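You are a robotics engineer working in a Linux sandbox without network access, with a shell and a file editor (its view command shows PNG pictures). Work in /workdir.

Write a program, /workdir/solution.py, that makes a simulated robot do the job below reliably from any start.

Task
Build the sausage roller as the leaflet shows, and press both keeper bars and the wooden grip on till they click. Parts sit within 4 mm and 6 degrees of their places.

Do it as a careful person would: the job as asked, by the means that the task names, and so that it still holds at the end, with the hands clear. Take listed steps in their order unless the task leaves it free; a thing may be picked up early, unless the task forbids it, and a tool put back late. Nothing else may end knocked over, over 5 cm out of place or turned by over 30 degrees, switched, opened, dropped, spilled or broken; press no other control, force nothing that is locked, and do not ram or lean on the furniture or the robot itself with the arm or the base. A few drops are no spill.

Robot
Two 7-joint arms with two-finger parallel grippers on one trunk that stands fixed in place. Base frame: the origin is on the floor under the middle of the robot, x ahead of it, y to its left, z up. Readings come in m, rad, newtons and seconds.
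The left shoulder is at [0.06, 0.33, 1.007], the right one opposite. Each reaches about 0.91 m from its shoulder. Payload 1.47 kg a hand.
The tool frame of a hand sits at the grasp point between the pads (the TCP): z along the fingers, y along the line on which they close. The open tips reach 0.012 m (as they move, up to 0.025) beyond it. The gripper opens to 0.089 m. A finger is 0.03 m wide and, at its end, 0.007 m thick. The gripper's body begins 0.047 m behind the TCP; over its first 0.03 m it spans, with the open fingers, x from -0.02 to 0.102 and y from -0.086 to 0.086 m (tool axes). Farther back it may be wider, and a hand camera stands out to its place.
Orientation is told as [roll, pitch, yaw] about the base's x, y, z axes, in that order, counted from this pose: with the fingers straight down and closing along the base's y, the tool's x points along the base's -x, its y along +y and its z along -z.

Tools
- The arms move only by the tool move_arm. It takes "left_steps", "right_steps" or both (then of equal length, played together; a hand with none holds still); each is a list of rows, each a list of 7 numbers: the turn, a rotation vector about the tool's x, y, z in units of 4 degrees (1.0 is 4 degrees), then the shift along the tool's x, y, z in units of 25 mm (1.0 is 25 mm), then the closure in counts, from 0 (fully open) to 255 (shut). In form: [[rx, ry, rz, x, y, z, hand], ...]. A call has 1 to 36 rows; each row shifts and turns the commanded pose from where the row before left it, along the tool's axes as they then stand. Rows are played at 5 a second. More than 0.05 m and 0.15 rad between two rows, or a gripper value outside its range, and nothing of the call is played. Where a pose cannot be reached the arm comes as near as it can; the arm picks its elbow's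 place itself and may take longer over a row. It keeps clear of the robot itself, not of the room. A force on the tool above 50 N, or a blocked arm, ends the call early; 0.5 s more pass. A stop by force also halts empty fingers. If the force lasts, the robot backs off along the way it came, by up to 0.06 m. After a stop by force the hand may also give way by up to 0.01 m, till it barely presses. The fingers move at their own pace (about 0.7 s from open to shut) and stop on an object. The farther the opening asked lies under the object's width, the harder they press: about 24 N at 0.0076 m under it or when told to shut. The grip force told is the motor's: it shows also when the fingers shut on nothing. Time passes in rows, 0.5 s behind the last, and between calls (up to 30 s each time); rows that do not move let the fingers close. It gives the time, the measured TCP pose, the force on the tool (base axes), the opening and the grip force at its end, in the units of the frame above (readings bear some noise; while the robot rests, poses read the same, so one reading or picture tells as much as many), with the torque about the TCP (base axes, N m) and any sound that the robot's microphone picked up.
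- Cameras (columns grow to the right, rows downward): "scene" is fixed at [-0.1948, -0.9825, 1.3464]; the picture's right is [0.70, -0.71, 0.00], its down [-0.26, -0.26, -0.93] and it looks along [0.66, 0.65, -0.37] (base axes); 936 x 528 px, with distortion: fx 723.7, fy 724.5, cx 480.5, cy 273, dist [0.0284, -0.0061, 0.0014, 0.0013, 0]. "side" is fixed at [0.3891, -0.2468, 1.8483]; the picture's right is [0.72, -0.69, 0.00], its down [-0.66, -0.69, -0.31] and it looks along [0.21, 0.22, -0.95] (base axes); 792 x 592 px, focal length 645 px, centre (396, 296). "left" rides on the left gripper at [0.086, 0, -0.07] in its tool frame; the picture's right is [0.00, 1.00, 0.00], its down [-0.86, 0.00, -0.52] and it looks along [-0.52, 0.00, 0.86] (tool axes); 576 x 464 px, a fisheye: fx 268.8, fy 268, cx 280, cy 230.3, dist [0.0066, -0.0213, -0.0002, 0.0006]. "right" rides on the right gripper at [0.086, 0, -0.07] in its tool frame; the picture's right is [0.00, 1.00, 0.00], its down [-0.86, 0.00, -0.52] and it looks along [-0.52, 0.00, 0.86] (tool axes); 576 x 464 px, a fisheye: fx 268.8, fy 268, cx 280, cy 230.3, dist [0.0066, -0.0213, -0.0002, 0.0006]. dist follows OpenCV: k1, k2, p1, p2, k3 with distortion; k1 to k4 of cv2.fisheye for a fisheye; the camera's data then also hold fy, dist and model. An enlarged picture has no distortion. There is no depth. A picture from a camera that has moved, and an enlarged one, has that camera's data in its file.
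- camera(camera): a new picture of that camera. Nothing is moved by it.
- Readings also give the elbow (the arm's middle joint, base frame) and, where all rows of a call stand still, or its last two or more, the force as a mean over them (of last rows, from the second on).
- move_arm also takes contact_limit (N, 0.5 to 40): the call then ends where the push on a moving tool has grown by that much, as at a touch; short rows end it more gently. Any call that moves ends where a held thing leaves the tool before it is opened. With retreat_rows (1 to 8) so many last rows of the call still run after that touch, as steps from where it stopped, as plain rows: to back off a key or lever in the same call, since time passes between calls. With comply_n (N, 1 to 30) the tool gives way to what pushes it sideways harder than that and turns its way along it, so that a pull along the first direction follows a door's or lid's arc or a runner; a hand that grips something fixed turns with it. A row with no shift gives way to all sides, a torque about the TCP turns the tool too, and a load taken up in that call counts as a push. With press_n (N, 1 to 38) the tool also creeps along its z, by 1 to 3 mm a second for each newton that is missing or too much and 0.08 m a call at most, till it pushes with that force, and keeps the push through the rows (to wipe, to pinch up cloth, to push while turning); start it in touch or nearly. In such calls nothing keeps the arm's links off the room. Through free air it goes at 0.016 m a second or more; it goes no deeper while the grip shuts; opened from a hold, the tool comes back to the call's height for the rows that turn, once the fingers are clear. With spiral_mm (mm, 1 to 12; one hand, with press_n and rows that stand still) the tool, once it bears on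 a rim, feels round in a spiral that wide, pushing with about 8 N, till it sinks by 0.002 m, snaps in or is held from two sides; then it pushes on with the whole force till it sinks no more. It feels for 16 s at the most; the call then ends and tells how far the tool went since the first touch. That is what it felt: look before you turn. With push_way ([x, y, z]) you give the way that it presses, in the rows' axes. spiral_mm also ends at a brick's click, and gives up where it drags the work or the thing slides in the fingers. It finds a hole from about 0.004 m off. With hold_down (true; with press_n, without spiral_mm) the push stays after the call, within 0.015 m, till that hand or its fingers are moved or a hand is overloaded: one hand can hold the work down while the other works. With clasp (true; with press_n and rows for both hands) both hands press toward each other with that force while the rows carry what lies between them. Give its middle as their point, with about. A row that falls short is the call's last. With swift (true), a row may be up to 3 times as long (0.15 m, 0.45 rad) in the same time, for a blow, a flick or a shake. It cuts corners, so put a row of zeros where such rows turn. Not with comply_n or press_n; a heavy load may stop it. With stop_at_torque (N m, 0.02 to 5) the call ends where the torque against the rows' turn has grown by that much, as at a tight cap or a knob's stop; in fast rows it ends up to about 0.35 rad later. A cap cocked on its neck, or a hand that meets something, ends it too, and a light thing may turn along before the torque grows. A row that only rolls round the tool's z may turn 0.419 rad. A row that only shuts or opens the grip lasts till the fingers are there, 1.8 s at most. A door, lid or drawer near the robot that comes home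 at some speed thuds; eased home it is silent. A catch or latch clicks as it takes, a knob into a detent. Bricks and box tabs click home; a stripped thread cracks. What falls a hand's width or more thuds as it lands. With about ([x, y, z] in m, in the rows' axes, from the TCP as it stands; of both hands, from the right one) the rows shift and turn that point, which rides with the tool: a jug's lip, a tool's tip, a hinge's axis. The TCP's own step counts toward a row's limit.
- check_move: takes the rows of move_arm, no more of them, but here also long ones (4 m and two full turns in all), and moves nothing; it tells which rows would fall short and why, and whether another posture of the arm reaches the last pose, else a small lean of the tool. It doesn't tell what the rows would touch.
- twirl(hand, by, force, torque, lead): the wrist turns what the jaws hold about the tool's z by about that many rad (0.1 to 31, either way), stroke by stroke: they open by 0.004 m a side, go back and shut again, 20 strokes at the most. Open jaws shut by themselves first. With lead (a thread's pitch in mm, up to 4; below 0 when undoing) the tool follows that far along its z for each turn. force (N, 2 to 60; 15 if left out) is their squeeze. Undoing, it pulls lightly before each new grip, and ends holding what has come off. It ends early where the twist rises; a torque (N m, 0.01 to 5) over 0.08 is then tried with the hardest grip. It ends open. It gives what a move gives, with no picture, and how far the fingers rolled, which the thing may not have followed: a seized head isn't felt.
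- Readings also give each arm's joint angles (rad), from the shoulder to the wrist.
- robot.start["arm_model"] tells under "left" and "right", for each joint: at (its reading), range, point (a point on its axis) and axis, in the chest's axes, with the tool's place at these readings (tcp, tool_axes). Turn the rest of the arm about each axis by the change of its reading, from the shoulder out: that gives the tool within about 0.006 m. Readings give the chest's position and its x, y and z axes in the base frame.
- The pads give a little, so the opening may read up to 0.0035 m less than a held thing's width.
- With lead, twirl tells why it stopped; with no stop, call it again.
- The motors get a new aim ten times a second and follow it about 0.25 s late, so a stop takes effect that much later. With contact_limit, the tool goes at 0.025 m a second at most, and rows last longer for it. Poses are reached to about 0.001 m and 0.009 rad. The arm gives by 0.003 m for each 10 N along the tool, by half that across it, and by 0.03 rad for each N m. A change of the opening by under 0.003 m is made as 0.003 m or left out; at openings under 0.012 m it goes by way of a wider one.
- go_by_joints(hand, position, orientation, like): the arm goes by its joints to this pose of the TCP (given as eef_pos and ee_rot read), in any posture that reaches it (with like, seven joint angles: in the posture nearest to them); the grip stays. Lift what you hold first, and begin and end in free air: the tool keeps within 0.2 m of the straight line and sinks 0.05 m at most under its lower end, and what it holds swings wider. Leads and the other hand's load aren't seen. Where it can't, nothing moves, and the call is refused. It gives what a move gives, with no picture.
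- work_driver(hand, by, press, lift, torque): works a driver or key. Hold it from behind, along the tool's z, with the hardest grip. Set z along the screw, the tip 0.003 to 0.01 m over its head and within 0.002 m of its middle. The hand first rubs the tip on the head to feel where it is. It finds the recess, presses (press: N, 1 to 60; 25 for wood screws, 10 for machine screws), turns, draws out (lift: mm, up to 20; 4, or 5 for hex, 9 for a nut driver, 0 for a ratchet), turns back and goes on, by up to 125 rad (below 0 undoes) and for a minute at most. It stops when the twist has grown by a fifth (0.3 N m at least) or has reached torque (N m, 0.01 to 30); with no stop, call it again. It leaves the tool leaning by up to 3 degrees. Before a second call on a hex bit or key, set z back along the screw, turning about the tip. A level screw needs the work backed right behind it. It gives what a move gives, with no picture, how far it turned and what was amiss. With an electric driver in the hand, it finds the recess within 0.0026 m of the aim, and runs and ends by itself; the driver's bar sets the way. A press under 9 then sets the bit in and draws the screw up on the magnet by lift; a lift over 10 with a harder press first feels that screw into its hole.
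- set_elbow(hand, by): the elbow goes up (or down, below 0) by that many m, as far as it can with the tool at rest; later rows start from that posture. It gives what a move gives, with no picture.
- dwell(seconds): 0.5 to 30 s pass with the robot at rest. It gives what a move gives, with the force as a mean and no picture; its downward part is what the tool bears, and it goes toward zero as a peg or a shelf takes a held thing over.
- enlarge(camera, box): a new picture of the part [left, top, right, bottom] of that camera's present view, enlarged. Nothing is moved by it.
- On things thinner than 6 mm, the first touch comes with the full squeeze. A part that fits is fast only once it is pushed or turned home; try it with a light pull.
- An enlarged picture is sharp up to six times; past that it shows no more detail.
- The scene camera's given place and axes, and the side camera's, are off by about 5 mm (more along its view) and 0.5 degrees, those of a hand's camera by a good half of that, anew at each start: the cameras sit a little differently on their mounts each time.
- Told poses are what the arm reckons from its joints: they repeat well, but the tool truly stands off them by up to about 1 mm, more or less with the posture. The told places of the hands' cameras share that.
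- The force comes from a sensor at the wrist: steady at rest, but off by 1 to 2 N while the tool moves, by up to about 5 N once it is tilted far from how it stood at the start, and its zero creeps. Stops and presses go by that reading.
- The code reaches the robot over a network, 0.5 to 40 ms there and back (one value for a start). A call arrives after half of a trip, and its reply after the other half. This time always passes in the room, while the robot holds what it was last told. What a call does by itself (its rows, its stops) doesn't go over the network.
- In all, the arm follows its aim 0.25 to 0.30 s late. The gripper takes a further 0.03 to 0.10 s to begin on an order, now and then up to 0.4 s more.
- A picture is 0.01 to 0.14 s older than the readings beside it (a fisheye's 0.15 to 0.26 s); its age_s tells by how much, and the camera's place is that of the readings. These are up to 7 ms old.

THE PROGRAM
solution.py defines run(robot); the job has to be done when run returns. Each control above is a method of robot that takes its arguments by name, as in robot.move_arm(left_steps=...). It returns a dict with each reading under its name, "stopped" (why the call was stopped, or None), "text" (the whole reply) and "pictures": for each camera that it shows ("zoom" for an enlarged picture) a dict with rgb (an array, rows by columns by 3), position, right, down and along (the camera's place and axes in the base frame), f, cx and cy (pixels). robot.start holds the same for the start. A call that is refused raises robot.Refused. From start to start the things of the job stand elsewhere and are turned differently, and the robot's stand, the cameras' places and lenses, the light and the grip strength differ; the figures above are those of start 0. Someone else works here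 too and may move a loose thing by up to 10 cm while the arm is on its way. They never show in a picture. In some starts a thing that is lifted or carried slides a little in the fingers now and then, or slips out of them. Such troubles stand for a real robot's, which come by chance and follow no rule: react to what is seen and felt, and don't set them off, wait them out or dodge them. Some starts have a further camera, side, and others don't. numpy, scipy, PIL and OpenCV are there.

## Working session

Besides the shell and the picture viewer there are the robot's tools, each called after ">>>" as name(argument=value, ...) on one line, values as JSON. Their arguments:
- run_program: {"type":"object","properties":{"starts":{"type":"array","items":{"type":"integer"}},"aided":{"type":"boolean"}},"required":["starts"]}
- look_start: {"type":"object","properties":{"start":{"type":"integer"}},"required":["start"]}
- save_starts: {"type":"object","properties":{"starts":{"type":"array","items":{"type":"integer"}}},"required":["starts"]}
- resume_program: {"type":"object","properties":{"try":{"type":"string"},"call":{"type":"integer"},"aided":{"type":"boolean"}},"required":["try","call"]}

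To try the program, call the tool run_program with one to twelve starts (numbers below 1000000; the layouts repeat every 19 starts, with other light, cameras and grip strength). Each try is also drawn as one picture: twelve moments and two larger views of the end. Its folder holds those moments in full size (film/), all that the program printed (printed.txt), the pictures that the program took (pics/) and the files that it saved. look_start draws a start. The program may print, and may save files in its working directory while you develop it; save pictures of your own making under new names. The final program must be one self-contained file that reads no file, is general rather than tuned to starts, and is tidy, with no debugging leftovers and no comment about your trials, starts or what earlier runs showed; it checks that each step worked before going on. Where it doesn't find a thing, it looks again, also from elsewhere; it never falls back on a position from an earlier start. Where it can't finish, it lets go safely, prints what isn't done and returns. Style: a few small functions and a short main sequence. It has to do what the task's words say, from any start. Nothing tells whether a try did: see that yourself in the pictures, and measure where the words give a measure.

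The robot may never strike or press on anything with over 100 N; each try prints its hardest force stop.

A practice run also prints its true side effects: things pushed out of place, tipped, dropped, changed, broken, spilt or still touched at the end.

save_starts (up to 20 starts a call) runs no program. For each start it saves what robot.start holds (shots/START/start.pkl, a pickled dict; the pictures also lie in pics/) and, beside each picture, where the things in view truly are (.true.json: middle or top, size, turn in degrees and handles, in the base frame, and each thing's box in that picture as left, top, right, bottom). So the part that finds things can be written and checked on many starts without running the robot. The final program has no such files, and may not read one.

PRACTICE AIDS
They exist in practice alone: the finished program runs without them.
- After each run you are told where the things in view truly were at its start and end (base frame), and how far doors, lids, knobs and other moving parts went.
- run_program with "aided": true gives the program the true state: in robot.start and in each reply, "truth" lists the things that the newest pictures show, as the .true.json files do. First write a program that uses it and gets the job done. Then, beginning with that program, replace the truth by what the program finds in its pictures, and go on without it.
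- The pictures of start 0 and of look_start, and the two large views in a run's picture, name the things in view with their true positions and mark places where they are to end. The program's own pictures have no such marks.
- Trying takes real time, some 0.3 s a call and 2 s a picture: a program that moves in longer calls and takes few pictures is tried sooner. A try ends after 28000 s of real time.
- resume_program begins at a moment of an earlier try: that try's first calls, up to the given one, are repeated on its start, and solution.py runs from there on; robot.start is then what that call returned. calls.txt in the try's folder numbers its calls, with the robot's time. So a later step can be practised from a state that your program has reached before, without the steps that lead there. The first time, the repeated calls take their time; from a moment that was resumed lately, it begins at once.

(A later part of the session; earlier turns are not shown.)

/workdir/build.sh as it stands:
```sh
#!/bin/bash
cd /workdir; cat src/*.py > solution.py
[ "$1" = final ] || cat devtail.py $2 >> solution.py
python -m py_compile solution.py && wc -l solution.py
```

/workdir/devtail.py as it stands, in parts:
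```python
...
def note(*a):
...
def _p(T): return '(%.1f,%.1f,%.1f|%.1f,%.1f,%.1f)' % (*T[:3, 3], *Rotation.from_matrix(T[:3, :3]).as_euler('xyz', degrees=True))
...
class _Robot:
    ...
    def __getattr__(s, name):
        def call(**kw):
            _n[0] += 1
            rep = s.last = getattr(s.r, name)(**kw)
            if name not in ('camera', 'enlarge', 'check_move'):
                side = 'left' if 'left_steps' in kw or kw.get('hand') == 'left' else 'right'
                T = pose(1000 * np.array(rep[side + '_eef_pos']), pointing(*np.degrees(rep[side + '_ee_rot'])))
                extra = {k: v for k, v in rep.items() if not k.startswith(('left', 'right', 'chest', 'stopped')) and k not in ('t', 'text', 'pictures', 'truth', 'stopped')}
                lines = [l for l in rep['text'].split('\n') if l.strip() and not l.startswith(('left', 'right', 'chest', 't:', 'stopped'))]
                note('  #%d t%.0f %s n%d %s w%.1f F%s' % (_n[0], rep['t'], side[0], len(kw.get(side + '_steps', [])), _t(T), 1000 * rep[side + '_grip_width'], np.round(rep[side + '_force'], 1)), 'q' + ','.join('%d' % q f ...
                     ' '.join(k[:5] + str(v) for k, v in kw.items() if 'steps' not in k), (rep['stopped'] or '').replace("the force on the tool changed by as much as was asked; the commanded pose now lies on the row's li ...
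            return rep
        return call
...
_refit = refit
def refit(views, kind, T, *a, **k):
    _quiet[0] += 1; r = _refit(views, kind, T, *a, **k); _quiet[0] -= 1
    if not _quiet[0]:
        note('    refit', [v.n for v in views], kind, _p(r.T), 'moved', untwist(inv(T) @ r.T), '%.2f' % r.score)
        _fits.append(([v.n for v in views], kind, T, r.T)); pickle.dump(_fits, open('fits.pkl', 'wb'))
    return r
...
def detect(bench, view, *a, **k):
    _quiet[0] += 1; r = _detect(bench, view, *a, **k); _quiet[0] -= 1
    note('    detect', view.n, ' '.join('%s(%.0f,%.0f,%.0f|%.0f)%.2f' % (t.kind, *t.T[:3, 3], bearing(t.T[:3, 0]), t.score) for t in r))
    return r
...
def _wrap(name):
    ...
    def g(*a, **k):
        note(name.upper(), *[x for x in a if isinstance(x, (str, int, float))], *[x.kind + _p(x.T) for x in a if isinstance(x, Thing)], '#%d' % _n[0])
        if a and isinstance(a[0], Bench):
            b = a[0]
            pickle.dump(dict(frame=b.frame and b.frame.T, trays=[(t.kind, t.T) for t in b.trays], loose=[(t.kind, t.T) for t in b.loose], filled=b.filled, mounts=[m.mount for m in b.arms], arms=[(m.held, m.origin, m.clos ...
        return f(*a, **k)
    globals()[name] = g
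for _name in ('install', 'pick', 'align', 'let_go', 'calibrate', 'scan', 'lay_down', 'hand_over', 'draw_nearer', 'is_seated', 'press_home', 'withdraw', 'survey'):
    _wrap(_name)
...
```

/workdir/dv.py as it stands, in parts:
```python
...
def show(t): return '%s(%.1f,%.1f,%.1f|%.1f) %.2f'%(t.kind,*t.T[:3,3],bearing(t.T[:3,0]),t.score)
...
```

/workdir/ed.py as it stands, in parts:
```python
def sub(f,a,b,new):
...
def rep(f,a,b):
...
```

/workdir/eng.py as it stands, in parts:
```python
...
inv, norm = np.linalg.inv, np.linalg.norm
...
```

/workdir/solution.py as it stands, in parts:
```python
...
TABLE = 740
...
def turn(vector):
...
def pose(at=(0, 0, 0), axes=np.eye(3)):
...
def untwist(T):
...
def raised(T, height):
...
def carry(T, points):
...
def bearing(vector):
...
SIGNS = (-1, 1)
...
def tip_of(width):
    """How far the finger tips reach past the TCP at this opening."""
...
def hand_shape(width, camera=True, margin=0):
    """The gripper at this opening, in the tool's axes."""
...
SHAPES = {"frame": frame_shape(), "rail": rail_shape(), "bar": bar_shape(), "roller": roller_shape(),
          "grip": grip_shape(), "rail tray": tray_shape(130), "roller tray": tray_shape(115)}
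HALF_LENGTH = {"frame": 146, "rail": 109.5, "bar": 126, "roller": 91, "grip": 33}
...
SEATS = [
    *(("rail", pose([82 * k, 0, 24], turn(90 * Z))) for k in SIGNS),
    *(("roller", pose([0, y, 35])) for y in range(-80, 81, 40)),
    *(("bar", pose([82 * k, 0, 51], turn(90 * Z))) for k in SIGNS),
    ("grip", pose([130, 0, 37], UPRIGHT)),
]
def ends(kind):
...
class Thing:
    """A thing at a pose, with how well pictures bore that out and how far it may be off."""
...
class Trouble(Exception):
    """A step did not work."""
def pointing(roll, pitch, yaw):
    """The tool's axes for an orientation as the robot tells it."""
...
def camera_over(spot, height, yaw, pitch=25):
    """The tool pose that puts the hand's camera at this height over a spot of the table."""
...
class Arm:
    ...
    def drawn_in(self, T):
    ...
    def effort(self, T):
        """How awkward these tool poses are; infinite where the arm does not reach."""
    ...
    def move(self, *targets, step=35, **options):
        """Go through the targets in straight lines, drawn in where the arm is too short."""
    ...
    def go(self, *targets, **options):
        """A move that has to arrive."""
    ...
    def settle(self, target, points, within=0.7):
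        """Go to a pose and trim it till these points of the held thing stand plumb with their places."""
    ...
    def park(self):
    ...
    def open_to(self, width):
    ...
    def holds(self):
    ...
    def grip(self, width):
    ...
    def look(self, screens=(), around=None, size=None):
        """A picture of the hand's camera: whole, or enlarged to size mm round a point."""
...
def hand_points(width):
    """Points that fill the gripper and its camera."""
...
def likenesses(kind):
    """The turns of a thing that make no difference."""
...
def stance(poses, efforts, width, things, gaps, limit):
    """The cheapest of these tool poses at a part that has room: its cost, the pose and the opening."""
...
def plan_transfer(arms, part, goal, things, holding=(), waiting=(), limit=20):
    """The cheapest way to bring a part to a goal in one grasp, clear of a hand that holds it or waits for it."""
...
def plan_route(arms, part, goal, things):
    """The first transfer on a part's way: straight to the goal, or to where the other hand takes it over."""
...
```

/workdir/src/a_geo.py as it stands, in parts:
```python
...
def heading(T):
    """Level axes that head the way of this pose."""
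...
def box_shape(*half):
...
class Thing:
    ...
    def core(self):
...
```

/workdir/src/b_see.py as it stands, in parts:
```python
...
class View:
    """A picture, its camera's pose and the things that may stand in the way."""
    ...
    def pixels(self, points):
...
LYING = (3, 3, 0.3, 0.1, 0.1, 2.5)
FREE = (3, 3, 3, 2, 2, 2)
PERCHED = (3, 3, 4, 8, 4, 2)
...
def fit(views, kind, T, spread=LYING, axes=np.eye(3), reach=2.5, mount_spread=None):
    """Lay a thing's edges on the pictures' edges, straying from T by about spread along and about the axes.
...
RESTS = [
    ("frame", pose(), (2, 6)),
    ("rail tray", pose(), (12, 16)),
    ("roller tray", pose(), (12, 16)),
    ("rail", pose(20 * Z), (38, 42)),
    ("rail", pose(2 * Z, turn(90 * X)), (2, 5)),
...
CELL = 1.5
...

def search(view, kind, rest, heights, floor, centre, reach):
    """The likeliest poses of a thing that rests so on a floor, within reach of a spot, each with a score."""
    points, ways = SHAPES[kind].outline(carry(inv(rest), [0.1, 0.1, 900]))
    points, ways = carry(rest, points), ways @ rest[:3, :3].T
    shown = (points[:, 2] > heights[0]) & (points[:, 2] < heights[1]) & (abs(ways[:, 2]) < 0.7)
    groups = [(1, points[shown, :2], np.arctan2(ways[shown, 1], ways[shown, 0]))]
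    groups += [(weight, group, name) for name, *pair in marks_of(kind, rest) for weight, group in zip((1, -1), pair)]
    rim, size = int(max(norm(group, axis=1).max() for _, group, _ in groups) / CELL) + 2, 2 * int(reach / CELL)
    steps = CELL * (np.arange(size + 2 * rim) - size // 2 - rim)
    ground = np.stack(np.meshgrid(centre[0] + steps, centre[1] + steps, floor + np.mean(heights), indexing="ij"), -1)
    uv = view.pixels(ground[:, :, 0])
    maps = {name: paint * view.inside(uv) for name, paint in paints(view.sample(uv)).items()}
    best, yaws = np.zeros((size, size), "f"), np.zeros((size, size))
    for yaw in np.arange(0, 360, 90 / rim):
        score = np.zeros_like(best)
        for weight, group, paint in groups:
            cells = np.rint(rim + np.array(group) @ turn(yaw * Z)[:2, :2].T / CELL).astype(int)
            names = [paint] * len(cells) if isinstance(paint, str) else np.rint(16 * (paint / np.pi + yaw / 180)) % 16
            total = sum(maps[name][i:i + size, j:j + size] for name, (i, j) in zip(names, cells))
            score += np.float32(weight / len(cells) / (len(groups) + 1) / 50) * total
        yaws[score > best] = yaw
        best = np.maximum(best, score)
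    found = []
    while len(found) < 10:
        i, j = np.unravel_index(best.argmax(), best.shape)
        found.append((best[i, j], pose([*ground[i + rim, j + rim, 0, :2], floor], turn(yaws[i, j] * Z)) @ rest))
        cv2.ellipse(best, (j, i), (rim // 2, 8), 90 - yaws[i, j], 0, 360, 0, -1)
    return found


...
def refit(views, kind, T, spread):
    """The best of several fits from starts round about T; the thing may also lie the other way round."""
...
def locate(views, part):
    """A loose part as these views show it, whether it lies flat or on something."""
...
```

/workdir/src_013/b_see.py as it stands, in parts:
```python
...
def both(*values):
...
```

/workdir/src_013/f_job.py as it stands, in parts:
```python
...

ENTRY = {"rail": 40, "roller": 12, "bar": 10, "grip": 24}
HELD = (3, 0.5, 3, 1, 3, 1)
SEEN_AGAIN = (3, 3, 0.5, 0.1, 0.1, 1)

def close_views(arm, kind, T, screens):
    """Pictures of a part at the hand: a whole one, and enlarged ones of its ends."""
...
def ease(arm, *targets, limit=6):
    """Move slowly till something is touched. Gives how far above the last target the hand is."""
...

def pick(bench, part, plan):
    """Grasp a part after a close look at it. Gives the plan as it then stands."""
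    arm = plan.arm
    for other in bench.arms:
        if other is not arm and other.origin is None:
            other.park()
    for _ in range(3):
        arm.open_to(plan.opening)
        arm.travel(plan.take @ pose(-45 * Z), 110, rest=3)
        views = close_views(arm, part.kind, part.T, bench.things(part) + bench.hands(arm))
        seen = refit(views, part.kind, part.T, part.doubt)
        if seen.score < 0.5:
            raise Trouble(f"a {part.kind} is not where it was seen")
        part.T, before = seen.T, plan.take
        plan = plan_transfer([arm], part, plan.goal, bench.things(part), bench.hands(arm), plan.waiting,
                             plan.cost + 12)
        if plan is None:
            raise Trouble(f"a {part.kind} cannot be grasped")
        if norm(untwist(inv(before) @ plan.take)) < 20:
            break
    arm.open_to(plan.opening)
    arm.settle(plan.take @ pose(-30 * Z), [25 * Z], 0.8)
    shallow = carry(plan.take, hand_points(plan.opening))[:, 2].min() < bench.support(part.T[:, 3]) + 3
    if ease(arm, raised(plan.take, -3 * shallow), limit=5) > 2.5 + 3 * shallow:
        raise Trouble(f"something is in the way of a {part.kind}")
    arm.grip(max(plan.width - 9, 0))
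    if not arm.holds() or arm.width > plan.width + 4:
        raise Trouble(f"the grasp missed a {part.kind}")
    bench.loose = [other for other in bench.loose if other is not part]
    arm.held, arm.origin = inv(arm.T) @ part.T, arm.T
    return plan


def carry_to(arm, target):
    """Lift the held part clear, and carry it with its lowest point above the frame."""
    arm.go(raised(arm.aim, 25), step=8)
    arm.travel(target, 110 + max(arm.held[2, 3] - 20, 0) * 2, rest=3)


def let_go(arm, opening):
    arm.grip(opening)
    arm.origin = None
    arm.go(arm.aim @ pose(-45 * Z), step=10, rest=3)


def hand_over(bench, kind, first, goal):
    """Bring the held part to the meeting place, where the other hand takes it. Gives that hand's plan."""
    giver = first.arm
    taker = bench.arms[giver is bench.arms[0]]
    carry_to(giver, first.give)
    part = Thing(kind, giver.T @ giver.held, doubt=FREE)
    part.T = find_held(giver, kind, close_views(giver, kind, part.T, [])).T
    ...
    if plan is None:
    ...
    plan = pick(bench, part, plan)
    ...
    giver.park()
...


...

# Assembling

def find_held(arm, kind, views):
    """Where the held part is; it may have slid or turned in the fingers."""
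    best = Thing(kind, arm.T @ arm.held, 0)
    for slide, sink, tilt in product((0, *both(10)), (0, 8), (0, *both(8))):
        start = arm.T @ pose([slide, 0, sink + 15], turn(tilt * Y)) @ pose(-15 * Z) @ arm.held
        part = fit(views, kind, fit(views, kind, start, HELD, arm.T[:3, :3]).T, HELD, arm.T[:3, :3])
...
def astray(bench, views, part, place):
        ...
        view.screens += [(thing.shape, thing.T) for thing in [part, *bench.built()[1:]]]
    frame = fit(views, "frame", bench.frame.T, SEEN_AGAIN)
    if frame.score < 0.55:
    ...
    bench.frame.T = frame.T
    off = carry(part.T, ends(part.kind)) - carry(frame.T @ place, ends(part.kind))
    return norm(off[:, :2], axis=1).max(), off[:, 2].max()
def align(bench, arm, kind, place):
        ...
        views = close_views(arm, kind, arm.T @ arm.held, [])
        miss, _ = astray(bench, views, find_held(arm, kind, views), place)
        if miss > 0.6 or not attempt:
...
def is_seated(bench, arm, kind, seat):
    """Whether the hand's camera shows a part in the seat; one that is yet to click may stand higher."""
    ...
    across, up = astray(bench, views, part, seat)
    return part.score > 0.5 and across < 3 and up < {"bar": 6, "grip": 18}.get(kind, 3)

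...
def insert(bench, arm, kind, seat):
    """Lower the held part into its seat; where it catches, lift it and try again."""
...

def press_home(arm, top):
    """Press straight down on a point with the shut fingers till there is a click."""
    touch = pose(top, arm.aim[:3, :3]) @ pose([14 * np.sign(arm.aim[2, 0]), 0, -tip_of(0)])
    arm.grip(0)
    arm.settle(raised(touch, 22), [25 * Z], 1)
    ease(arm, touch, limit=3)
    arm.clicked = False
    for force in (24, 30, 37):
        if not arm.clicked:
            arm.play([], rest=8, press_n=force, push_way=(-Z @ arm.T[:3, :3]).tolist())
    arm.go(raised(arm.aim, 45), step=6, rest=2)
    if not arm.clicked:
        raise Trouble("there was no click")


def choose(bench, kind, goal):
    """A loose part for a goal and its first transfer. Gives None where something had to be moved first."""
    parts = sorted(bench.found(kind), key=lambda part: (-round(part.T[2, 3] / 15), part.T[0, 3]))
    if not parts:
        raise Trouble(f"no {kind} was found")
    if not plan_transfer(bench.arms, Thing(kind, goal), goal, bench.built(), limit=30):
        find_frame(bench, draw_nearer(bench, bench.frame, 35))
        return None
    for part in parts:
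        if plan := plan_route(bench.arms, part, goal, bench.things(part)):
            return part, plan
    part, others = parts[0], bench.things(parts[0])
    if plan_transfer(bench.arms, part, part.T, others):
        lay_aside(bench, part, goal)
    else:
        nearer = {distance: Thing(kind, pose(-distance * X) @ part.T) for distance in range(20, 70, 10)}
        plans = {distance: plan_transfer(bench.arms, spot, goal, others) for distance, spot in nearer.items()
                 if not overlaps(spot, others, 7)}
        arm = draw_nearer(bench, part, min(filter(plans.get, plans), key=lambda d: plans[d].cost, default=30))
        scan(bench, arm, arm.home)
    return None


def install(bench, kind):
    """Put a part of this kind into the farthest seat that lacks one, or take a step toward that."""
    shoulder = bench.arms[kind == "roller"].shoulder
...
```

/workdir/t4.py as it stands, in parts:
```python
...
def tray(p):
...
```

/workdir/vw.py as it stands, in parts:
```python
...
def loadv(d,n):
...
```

```bash
cd /workdir; cat > src/e_find.py <<'E'
# Finding things

PARTS = ("rail", "roller", "bar", "grip")
# The scores from which a thing is worth a closer look, and from which it is surely there.
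LIKELY = {"frame": 0.35, "rail tray": 0.6, "roller tray": 0.6, "rail": 0.38, "bar": 0.5, "roller": 0.45, "grip": 0.5}
SURE = {"rail": 0.68, "bar": 0.68, "roller": 0.56, "grip": 0.6}
LIFTS = (10, 20, 30, 40, 50)


class Bench:
    """What is known of the things on the table."""

    def __init__(self, robot):
        self.arms = [Arm(robot, "left"), Arm(robot, "right")]
        self.frame, self.trays, self.loose = None, [], []
        self.filled, self.unheard, self.snags, self.mirages = [], [], [], []

    def seated(self, seat):
        return Thing(SEATS[seat][0], self.frame.T @ SEATS[seat][1])

    def built(self):
        return [self.frame, *map(self.seated, self.filled)]

    def things(self, but=None):
        return [thing for thing in self.built() + self.trays + self.loose + self.snags if thing is not but]

    def hands(self, but):
        return [Thing("hand", arm.T, shape=hand_shape(arm.width)) for arm in self.arms if arm is not but]

    def missing(self, *kinds):
        return [seat for seat, (kind, _) in enumerate(SEATS) if kind in kinds and seat not in self.filled]

    def sure(self, *kinds):
        return [part for part in self.loose if part.kind in kinds and part.score > SURE[part.kind]]

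    def lacks(self, kind):
        return len(self.sure(kind)) < len(self.missing(kind))

    def support(self, spot):
        """The height of the table or tray floor at a spot."""
        return TABLE + 4 * any(tray.distance(np.array([[spot[0], spot[1], TABLE + 2]])) < 0 for tray in self.trays)

    def add(self, part):
        """Note a part that was seen; of those that exclude each other, or are too many, the surest stay."""
        for seat in self.missing("rail", "roller"):
            if part.kind == SEATS[seat][0] and part.score > SURE[part.kind] and apart(part, self.seated(seat)) < 4:
                return self.filled.append(seat)
        part.score -= 0.08 * sum(apart(part, mirage) < 12 for mirage in self.mirages)
        parts, self.loose = sorted([*self.loose, part], key=lambda part: SURE[part.kind] - part.score), []
        for part in parts:
            room = sum(other.kind == part.kind for other in self.loose) < len(self.missing(part.kind))
            if room and not overlaps(part, self.built() + self.loose):
                self.loose.append(part)


def apart(a, b, view=None):
    """How far the ends of two parts of a kind lie from each other, in space or in a view's pixels."""
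    p, q = (view.pixels(part.ends()) if view else part.ends() for part in (a, b))
    return min(norm(p - q[::k], axis=1).max() for k in SIGNS) if a.kind == b.kind else np.inf


def overlaps(part, things, margin=1):
    return any(thing.distance(part.core()) < margin for thing in things)


def detect(bench, view, kind, lifts=(0,)):
    """What looks like a thing of this kind on the table under a view, or so high above it; the surest first."""
    found, eye = [], view.T[:3, 3]
    for (_, rest, heights), lift in product([rest for rest in RESTS if rest[0] == kind], lifts):
        for score, T in search(view, kind, rest, heights, TABLE + 2 + lift):
            if score > LIKELY[kind]:
                rise = 0 if lift else (bench.support(T[:, 3]) if kind in PARTS else TABLE) - TABLE - 2
                T = pose(rise * (eye - T[:3, 3]) / (eye - T[:3, 3])[2]) @ T
                found.append(fit([view], kind, T, PERCHED if lift else LYING, heading(T)))
                found[-1].score = (found[-1].score + score) / 2
    return sorted((thing for thing in found if thing.score > LIKELY[kind]), key=lambda thing: -thing.score)


def scan(bench, arm, T, lifts=(0,)):
    """Look over the table from a tool pose for the parts that are lacking, at each through a closer picture."""
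    arm.travel(T, 150, rest=3)
    view = arm.look(bench.built())
    for kind in filter(bench.lacks, PARTS):
        tried = []
        for part in detect(bench, view, kind, lifts):
            known = bench.built() + bench.sure(*PARTS)
            if bench.lacks(kind) and len(tried) < 4 + len(bench.missing(kind)) and not overlaps(part, known):
                if all(apart(part, other, view) > 9 for other in known + tried):
                    tried.append(part)
                    part = locate([arm.look(known, part.T[:3, 3], 2.2 * HALF_LENGTH[kind] + 40)], part)
                    if part.score > SURE[kind] - 0.15 and part.ends()[:, 2].min() > TABLE - 4:
                        bench.add(part)


def over_middle(arm):
    return camera_over([600, 20 * arm.outward], 320, 180 - 30 * arm.outward)


def level(T):
    return pose([*T[:2, 3], TABLE], heading(T))


def find_frame(bench, arm):
    """Look for the frame from over the middle of the table, then from each side."""
    for shift in (0, 150, -120):
        arm.travel(pose(shift * arm.outward * Y) @ over_middle(arm), 150, rest=3)
        view = arm.look()
        frames = []
        for frame in detect(bench, view, "frame")[:3] + [bench.frame] * bool(bench.frame):
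            screened = View(view.data, arm.mount, view.screens + [(SHAPES[SEATS[seat][0]], frame.T @ SEATS[seat][1])
                                                                  for seat in bench.filled])
            frames.append(refit([screened], "frame", level(frame.T), LYING if arm.calibrated else FREE))
        frame = max(frames, key=lambda frame: frame.score, default=None)
        if frame and frame.score > 0.55:
            bench.frame = Thing("frame", level(frame.T), LYING)
            return view
    raise Trouble("the frame was not found")


def calibrate(bench, arm):
    """Find how the hand's camera sits on its mount, from four different views of the frame."""
    views = [arm.look(), find_frame(bench, arm)]
    for yaw in (-120, 60):
        spot = bench.frame.T[:2, 3] + [-50, 40 * arm.outward]
        arm.go(pose([min(spot[0], 630), spot[1], TABLE + 190], pointing(0, 0, 180 + yaw * arm.outward)), rest=3)
        views.append(arm.look())
    arm.park()
    told = views[0].T
    for reach in (14, 14, 8, 4):
        frame = fit(views, "frame", bench.frame.T, (9, 9, 0.01, 0.01, 0.01, 3), reach=reach,
                    mount_spread=(3, 3, 4, 0.3, 0.3, 0.3))
        bench.frame.T = frame.T
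    if frame.score < 0.6:
        raise Trouble(f"the {arm.side} camera could not be calibrated")
    arm.mount, arm.calibrated = inv(told) @ views[0].T, True


def find_trays(bench):
    """One tray stands on each side; which is which shows by their sizes."""
    views = [arm.look() for arm in bench.arms]
    sides = [[tray for kind in ("rail tray", "roller tray") for tray in detect(bench, view, kind)] for view in views]
    pairs = [pair for pair in product(*sides) if pair[0].kind != pair[1].kind]
    bench.trays = list(max(pairs, key=lambda pair: pair[0].score + pair[1].score, default=bench.trays))


def survey(bench):
    """Find the frame, the trays and the loose parts afresh. Both hands begin and end at home."""
    left, right = bench.arms
    for arm in bench.arms:
        if not arm.calibrated:
            calibrate(bench, arm)
    find_trays(bench)
    view = find_frame(bench, left)
    if len(bench.missing("bar")) == 2:
        bench.filled = [seat for seat in bench.filled if SEATS[seat][0] == "rail"
                        or fit([view], "roller", bench.seated(seat).T, 6 * [0.5]).score > 0.3]
    bench.loose = []
    first = [(left, left.home), (right, right.home), (left, over_middle(left))]
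    others = [(right, pose([60, -80, 0]) @ over_middle(right)), (left, pose([60, 130, 0]) @ over_middle(left)),
              *((arm, pose([40, 180 * arm.outward, 0]) @ arm.home) for arm in bench.arms)]
    for (arm, T), lifts in [*product(first, [(0,)]), *product(first[::-1], [LIFTS]), *product(others, [(0, *LIFTS)])]:
        if any(map(bench.lacks, PARTS)):
            bench.arms[arm is left].park()
            scan(bench, arm, arm.drawn_in(T), lifts)
    for arm in bench.arms:
        arm.park()


E
cat > p.py <<'E'
from ed import *
rep('src/b_see.py','''def search(view, kind, rest, heights, floor, centre, reach):
    """The likeliest poses of a thing that rests so on a floor, within reach of a spot, each with a score."""''','''def search(view, kind, rest, heights, floor):
    """The likeliest poses of a thing that rests so on a floor, in the stretch of table under a view, with scores."""''')
rep('src/b_see.py','''+ 2, 2 * int(reach / CELL)''','''+ 2, 308''')
rep('src/b_see.py','''np.meshgrid(centre[0] + steps, centre[1] + steps, floor''','''np.meshgrid(710 + steps, view.T[1, 3] + steps, floor''')
f='src/f_job.py'
sub(f,'def pick(','def let_go(','''def pick(bench, part, plan):
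    """Grasp a part after a close look at it. Gives the plan as it then stands."""
    arm = plan.arm
    for other in bench.arms:
        if not other.kind and (other is not arm or abs(arm.joints[0]) > 100 or abs(arm.joints[2]) > 75):
            other.park()
    for _ in range(3):
        arm.open_to(plan.opening)
        arm.travel(plan.take @ pose(-45 * Z), 120, rest=3)
        seen = locate(close_views(arm, part.kind, part.T, bench.things(part) + bench.hands(arm)), part)
        if seen.score < SURE.get(part.kind, 0.6) - 0.1:
            bench.mirages.append(part)
            raise Trouble(f"a {part.kind} is not where it was seen")
        part.T, part.doubt, before = seen.T, seen.doubt, plan.take
        plan = plan_transfer([arm], part, plan.goal, bench.things(part), bench.hands(arm), plan.waiting, plan.cost + 12)
        if plan is None:
            raise Trouble(f"a {part.kind} cannot be grasped")
        if norm(untwist(inv(before) @ plan.take)) < 20:
            break
    arm.open_to(plan.opening)
    arm.settle(plan.take @ pose(-30 * Z), [25 * Z], 0.8)
    shallow = carry(plan.take, hand_points(plan.opening))[:, 2].min() < bench.support(part.T[:, 3]) + 3
    if ease(arm, raised(plan.take, -3 * shallow), limit=5) > 2.5 + 3 * shallow:
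        bench.snags.append(Thing("snag", arm.T @ pose(tip_of(arm.width) * Z), shape=box_shape(3, arm.width / 2 + 7, 1)))
        raise Trouble(f"something is in the way of a {part.kind}")
    arm.grip(max(plan.width - 9, 0))
    if not arm.holds() or arm.width > plan.width + 4:
        raise Trouble(f"the grasp missed a {part.kind}")
    bench.loose = [other for other in bench.loose if other is not part]
    arm.kind, arm.held, arm.origin = part.kind, inv(arm.T) @ part.T, [part.T] * (part.doubt == LYING)
    return plan


def carry_to(bench, arm, target):
    """Lift the held part, and carry it so high that it clears everything even if it tips a little."""
    tips = carry(arm.held, ends(arm.kind))
    hang = max((tips @ -T[2, :3]).max() for T in (arm.aim, target)) + 0.15 * norm(tips, axis=1).max()
    top = max([TABLE + 54, *(part.ends()[:, 2].max() for part in bench.loose)])
    arm.go(raised(arm.aim, 25), step=8)
    arm.travel(target, top - TABLE + 10 + hang + GIRTH[arm.kind], rest=3)


''')
rep(f,'ENTRY = {"rail": 40, "roller": 12, "bar": 10, "grip": 24}\n','ENTRY = {"rail": 40, "roller": 12, "bar": 10, "grip": 24}\nGIRTH = {"rail": 20, "roller": 11, "bar": 10, "grip": 14}\n')
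rep(f,'    arm.origin = None\n    arm.go(arm.aim @','    arm.kind = None\n    arm.go(arm.aim @')
sub(f,'def hand_over(','# Assembling','''def hand_over(bench, first, goal):
    """Bring the held part to the meeting place, where the other hand takes it. Gives that hand's plan."""
    giver = first.arm
    taker = bench.arms[giver is bench.arms[0]]
    carry_to(bench, giver, first.give)
    part = Thing(giver.kind, giver.T @ giver.held, FREE)
    with suppress(Trouble):
        part.T = find_held(giver, close_views(giver, part.kind, part.T, [])).T
    plan = plan_transfer([taker], part, goal, bench.things(), bench.hands(taker), limit=30)
    if plan is None:
        raise Trouble(f"a {part.kind} cannot be handed over")
    plan = pick(bench, part, plan)
    let_go(giver, giver.width + 12)
    giver.park()
    return plan


def set_down(bench, arm):
    """Lay the held part back where it lay, or else on the free spot that suits the hand best."""
    kind, things, best = arm.kind, bench.things(), (40, None, None)
    rests = [rest for name, rest, _ in RESTS if name == kind and abs(rest[:3, :3]).max(0).min() > 0.9]
    places = [pose([x, y, bench.support([x, y])], turn(yaw * Z)) @ rest for x, y, yaw, rest in
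              product((640, 600, 680, 720), np.arange(150, 500, 25) * arm.outward, range(0, 180, 45), rests)]
    for number, place in enumerate(arm.origin + places):
        tools = place @ likenesses(kind) @ inv(arm.held)
        efforts = arm.effort(tools) + 10 * (number >= len(arm.origin))
        if efforts.min() < best[0] and not overlaps(Thing(kind, raised(place, 13)), things, 9):
            if (option := stance(tools, efforts, arm.width, things, (8, 4, 2.5), best[0]))[1] is not None:
                best = option
    if best[1] is None:
        raise Trouble(f"there is no place for a {kind}")
    carry_to(bench, arm, raised(best[1], 30))
    ease(arm, raised(best[1], -3), limit=4)
    let_go(arm, best[2])


def slide(bench, thing, way):
    """Pinch a thing and slide it some way. Gives the arm that did it."""
    plan = plan_transfer(bench.arms, thing, thing.T, bench.things(thing), limit=45)
    if plan is None:
        raise Trouble(f"a {thing.kind} is out of reach")
    arm = pick(bench, thing, plan).arm
    arm.kind = None
    arm.move(pose(way + Z) @ arm.aim, step=2.5, contact_limit=20, rest=2)
    let_go(arm, arm.width + 5)
    return arm


def shift(bench, part, goal):
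    """Move a part that cannot be brought to its goal from where it lies: lay it elsewhere, or else slide it."""
    others = bench.things(part)
    if plan := plan_transfer(bench.arms, part, part.T, others):
        arm = pick(bench, part, plan).arm
        arm.origin = []
        set_down(bench, arm)
    else:
        best = 40, -30 * X
        for distance, yaw in product((20, 40, 60), range(0, 360, 45)):
            way = distance * turn(yaw * Z) @ -X
            if not any(overlaps(Thing(part.kind, pose(k * way + 3 * Z) @ part.T), others, 6) for k in (0.5, 1)):
                spot = Thing(part.kind, pose(way) @ part.T)
                if plan := plan_transfer(bench.arms, spot, spot.T, others, limit=best[0] - distance / 20):
                    best = plan.cost + distance / 20, way
        arm = slide(bench, part, best[1])
    arm.park()
    survey(bench)


''')
rep(f,'def find_held(arm, kind, views):','def find_held(arm, views):')
rep(f,'    best = Thing(kind, arm.T @ arm.held, 0)\n','    kind, best = arm.kind, Thing(arm.kind, arm.T @ arm.held, score=0)\n')
rep(f,'for slide, sink, tilt in product((0, *both(10)), (0, 8), (0, *both(8))):\n        start = arm.T @ pose([slide, 0, sink + 15]','for sink, slid, tilt in product((0, 8), (0, *both(10)), (0, *both(8, 16))):\n        start = arm.T @ pose([slid, 0, sink + 15]')
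rep(f,'frame = fit(views, "frame", bench.frame.T, SEEN_AGAIN)','frame = fit(views, "frame", level(bench.frame.T), SEEN_AGAIN)')
rep(f,'off = carry(part.T, ends(part.kind)) - ','off = part.ends() - ')
rep(f,'find_held(arm, kind, views), place','find_held(arm, views), place')
rep(f,'.get(kind, 3)','.get(kind, 4.5)')
sub(f,'def press_home(',None,'''def press_home(arm, top):
    """Press straight down on a point with the shut fingers till there is a click. Gives whether there was one."""
    touch = pose(top, arm.aim[:3, :3]) @ pose([14 * np.sign(arm.aim[2, 0]), 0, -tip_of(0)])
    arm.grip(0)
    arm.settle(raised(touch, 22), [25 * Z], 1)
    ease(arm, touch, limit=3)
    for force in (24, 30, 37):
        if not arm.clicked:
            arm.play([], rest=8, press_n=force, push_way=(-Z @ arm.T[:3, :3]).tolist())
    arm.go(raised(arm.aim, 45), step=6, rest=2)
    return arm.clicked


def fasten(bench, arm, index):
    """Press a bar or the grip on: in the middle, and if that gives no click, again off the middle."""
    part = bench.seated(index)
    bench.unheard.append(index)
    for along in (0, *both(60)) if part.kind == "bar" else (33, 33):
        if press_home(arm, carry(part.T, along * X) + 7 * Z * (part.kind == "bar")):
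            return bench.unheard.remove(index)


def in_frame(bench, part):
    return (abs(carry(inv(bench.frame.T), part.core())[:, :2]) < [100, 130]).all(1).any()


def choose(bench, kind, goal):
    """A loose part for a goal and its first transfer. Gives None where something had to be moved first."""
    parts = sorted((part for part in bench.loose if part.kind == kind or in_frame(bench, part)),
                   key=lambda part: (part.score < SURE[part.kind], not in_frame(bench, part),
                                     -round(part.T[2, 3] / 15), part.T[0, 3]))
    if not parts:
        raise Trouble(f"no {kind} was found")
    if not plan_transfer(bench.arms, Thing(kind, goal), goal, bench.built(), limit=30):
        find_frame(bench, slide(bench, bench.frame, -30 * X))
        return None
    for part in parts[:1] if in_frame(bench, parts[0]) else parts:
        if plan := part.kind == kind and plan_route(bench.arms, part, goal, bench.things(part)):
            return part, plan
    return shift(bench, parts[0], goal)


def install(bench, kind):
    """Put a part of this kind into the farthest seat that lacks one, or take a step toward that."""
    shoulder = bench.arms[kind == "roller"].shoulder
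    index = max(bench.missing(kind), key=lambda seat: norm(bench.seated(seat).T[:3, 3] - shoulder))
    goal = bench.seated(index).T
    if not (choice := choose(bench, kind, goal)):
        return
    plan = pick(bench, *choice)
    if plan.goal is not goal:
        plan = hand_over(bench, plan, goal)
    arm, options = plan.arm, goal @ likenesses(kind)
    seat = inv(bench.frame.T) @ options[np.argmin(norm((options - plan.give @ arm.held)[:, :3, :3], axis=(1, 2)))]
    carry_to(bench, arm, raised(plan.give, ENTRY[kind] + 14))
    arm.clicked = False
    insert(bench, arm, kind, seat)
    let_go(arm, plan.release)
    if not is_seated(bench, arm, kind, seat):
        raise Trouble(f"a {kind} did not stay in its seat")
    bench.filled.append(index)
    if kind in ("bar", "grip"):
        fasten(bench, arm, index)


def withdraw(bench):
    """Set down whatever is held, and bring both hands home."""
    for arm in sorted(bench.arms, key=lambda arm: bool(arm.kind)):
        arm.play([], rest=1)
        if arm.kind and arm.holds():
            set_down(bench, arm)
        elif arm.T[2, 3] < TABLE + 150:
            let_go(arm, arm.width + 8)
        arm.kind = None
        arm.park()


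def run(robot):
    bench, setbacks = Bench(robot), []
    while (tries := setbacks.count(len(bench.filled))) < 9:
        try:
            withdraw(bench)
            if tries >= 7 or not bench.missing(*PARTS):
                break
            survey(bench)
            for _ in range(15):
                if todo := bench.missing(*PARTS):
                    install(bench, SEATS[todo[0]][0])
        except (Trouble, robot.Refused) as trouble:
            print(f"Looking again: {trouble}")
        setbacks.append(len(bench.filled))
    todo = [f"fit a {SEATS[seat][0]}" for seat in bench.missing(*PARTS)]
    todo += [f"make a {SEATS[seat][0]} click" for seat in bench.unheard]
    print(f"Not done: {', '.join(todo)}." if todo else "The sausage roller is built.")
''')
f='devtail.py'
rep(f,"'lay_down', 'hand_over', 'draw_nearer',","'set_down', 'hand_over', 'slide', 'shift',")
rep(f,'''    _quiet[0] += 1; r = _refit(views, kind, T, *a, **k); _quiet[0] -= 1
''','''    _quiet[0] += 1; r = _refit(views, kind, T, *a, **k); _quiet[0] -= 1
''')
sub(f,"    note('    detect'","    return r","""    note('    detect', view.n, *a, ' '.join('(%.0f,%.0f,%.0f|%.0f)%.2f' % (*t.T[:3, 3], bearing(t.T[:3, 0]), t.score) for t in r[:7]))\n""")
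rep(f,"loose=[(t.kind, t.T) for t in b.loose]","loose=[(t.kind, t.T, t.doubt, t.score) for t in b.loose]")
rep(f,"arms=[(m.held, m.origin, m.closure) for m in b.arms])","arms=[(m.kind, m.held, m.origin, m.closure) for m in b.arms], truth=b.arms[0].robot.last.get('truth'))")
rep(f,"        return f(*a, **k)\n","""        r = f(*a, **k)
        if name == 'survey': note('LOOSE', b.filled, *['%s%s%.2f%s' % (x.kind, _p(x.T), x.score, 'P' * (x.doubt == PERCHED)) for x in b.loose])
        return r
""")
E
python p.py; cat > dev_drop.py <<'E'


# ---- injected drops
DROP = {"rail": 0.5, "roller": 0.3, "bar": 0.5, "grip": 0.3}
_rng = [None]; _drops = {}
_carry_to = carry_to
def carry_to(bench, arm, target):
    if _rng[0] is None: _rng[0] = np.random.default_rng(int(abs(arm.robot.start['pictures']['left']['rgb'].sum())) + 1)
    rng = _rng[0]
    if rng.random() > DROP[arm.kind] or _drops.get(arm.kind, 0) >= 2: return _carry_to(bench, arm, target)
    _drops[arm.kind] = _drops.get(arm.kind, 0) + 1
    travel, play = arm.travel, arm.play
    def play2(poses, rest=0, **o):
        arm.play = play
        k = int(len(poses) * rng.uniform(0.1, 1) ** 0.8); k = max(min(k, len(poses) - 2, 32), 1)
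        ps = [arm.aim, *poses[:k + 3]]
        steps = [untwist(inv(a) @ b) for a, b in zip(ps, ps[1:])]
        rows = [[*(s[3:] / 4).tolist(), *(s[:3] / 25).tolist(), arm.closure if i < k else max(0, (89.9 - arm.width - 7) / 0.352)] for i, s in enumerate(steps)]
        arm.note(arm.robot.move_arm(**{arm.side + '_steps': rows})); arm.aim = arm.T
        play([], rest=2)
        raise Trouble('INJECTED DROP of a ' + arm.kind)
    def travel2(*a, **k):
        arm.travel = travel; arm.play = play2
        return travel(*a, **k)
    arm.travel = travel2
    _carry_to(bench, arm, target)
E
./build.sh dev dev_drop.py; python -m pyflakes solution.py 2>&1 | head; cat > t16.py <<'E'
from vw import *
class B(Bench):
    def __init__(s): s.trays=[]; s.filled=[]
for r,ns in (('013_start1',(7,15)),('013_start15',(7,15,359,172)),('013_start0',(7,15))):
    for n in ns:
        v=loadv('runs/'+r,n); t=time.time(); f=detect(B(),v,'frame'); print(r,n,[show(x) for x in f[:3]],[show(refit([v],'frame',level(x.T),FREE)) for x in f[:2]],'%.1f'%(time.time()-t))
v=loadv('runs/013_start15',359)
print([ '%.2f'%fit([v],'roller',pose([656,1,740],turn(-89.3*Z))@SEATS[k][1],6*[.5]).score for k in range(2,7)])
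v=loadv('runs/013_start15',172)
print([ '%.2f'%fit([v],'roller',pose([656,1,740],turn(-89.3*Z))@SEATS[k][1],6*[.5]).score for k in range(2,7)])
E
python t16.py
```

```text
1383 solution.py
python3.13: No module named pyflakes
013_start1 7 ['frame(628.6,14.5,738.6|3.2) 0.78', 'frame(628.6,14.5,738.6|3.2) 0.58', 'frame(627.4,42.2,740.0|3.8) 0.48'] ['frame(628.6,14.5,737.5|3.2) 0.79', 'frame(628.6,14.4,737.5|3.2) 0.79'] 4.6
013_start1 15 ['frame(620.0,8.8,739.5|3.0) 0.51', 'frame(624.7,12.2,739.3|2.6) 0.44', 'frame(623.7,41.3,739.9|2.6) 0.37'] ['frame(623.4,9.8,730.2|2.9) 0.78', 'frame(623.4,9.8,730.1|2.9) 0.78'] 4.1
013_start15 7 ['frame(656.4,0.0,741.3|-89.6) 0.83', 'frame(656.4,0.0,741.4|-89.6) 0.61', 'frame(656.7,0.1,741.3|-89.7) 0.58'] ['frame(656.4,0.1,742.8|-89.6) 0.83', 'frame(656.4,0.1,742.7|-89.6) 0.83'] 4.7
013_start15 15 ['frame(651.6,-0.2,739.3|-89.4) 0.68', 'frame(651.7,-0.2,739.3|-89.5) 0.51', 'frame(651.7,-0.3,739.3|-89.5) 0.49'] ['frame(651.1,1.0,735.2|-89.2) 0.79', 'frame(651.1,1.0,735.2|-89.2) 0.79'] 4.3
013_start15 359 ['frame(655.6,0.6,740.5|-89.2) 0.62'] ['frame(655.6,1.1,741.8|-89.3) 0.71'] 2.4
013_start15 172 ['frame(656.4,0.4,739.7|-89.3) 0.69', 'frame(584.4,1.2,740.5|90.7) 0.47', 'frame(620.8,1.6,740.0|-89.1) 0.44'] ['frame(656.4,0.3,739.1|-89.3) 0.73', 'frame(584.7,1.7,742.0|90.3) 0.47'] 3.9
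013_start0 7 ['frame(668.6,38.0,740.0|-100.8) 0.81', 'frame(668.6,38.0,740.0|-100.8) 0.61', 'frame(668.6,38.0,740.0|-100.8) 0.60'] ['frame(668.6,38.0,740.0|-100.8) 0.79', 'frame(668.6,38.0,740.0|-100.8) 0.79'] 4.0
013_start0 15 ['frame(667.9,44.0,739.8|-100.6) 0.64', 'frame(667.8,43.9,739.6|-100.6) 0.46', 'frame(667.9,43.9,740.0|79.4) 0.44'] ['frame(666.6,44.0,733.4|-100.7) 0.76', 'frame(666.6,44.0,733.5|-100.7) 0.76'] 4.1
['0.75', '0.68', '0.71', '0.73', '0.71']
['0.40', '0.45', '0.41', '0.72', '0.75']
```

```bash
cd /workdir; sed -i 's/6 \* \[0.5\]).score > 0.3\]/6 * [0.5]).score > 0.52]/' src/e_find.py; ./build.sh dev dev_drop.py
```

```text
1383 solution.py
```

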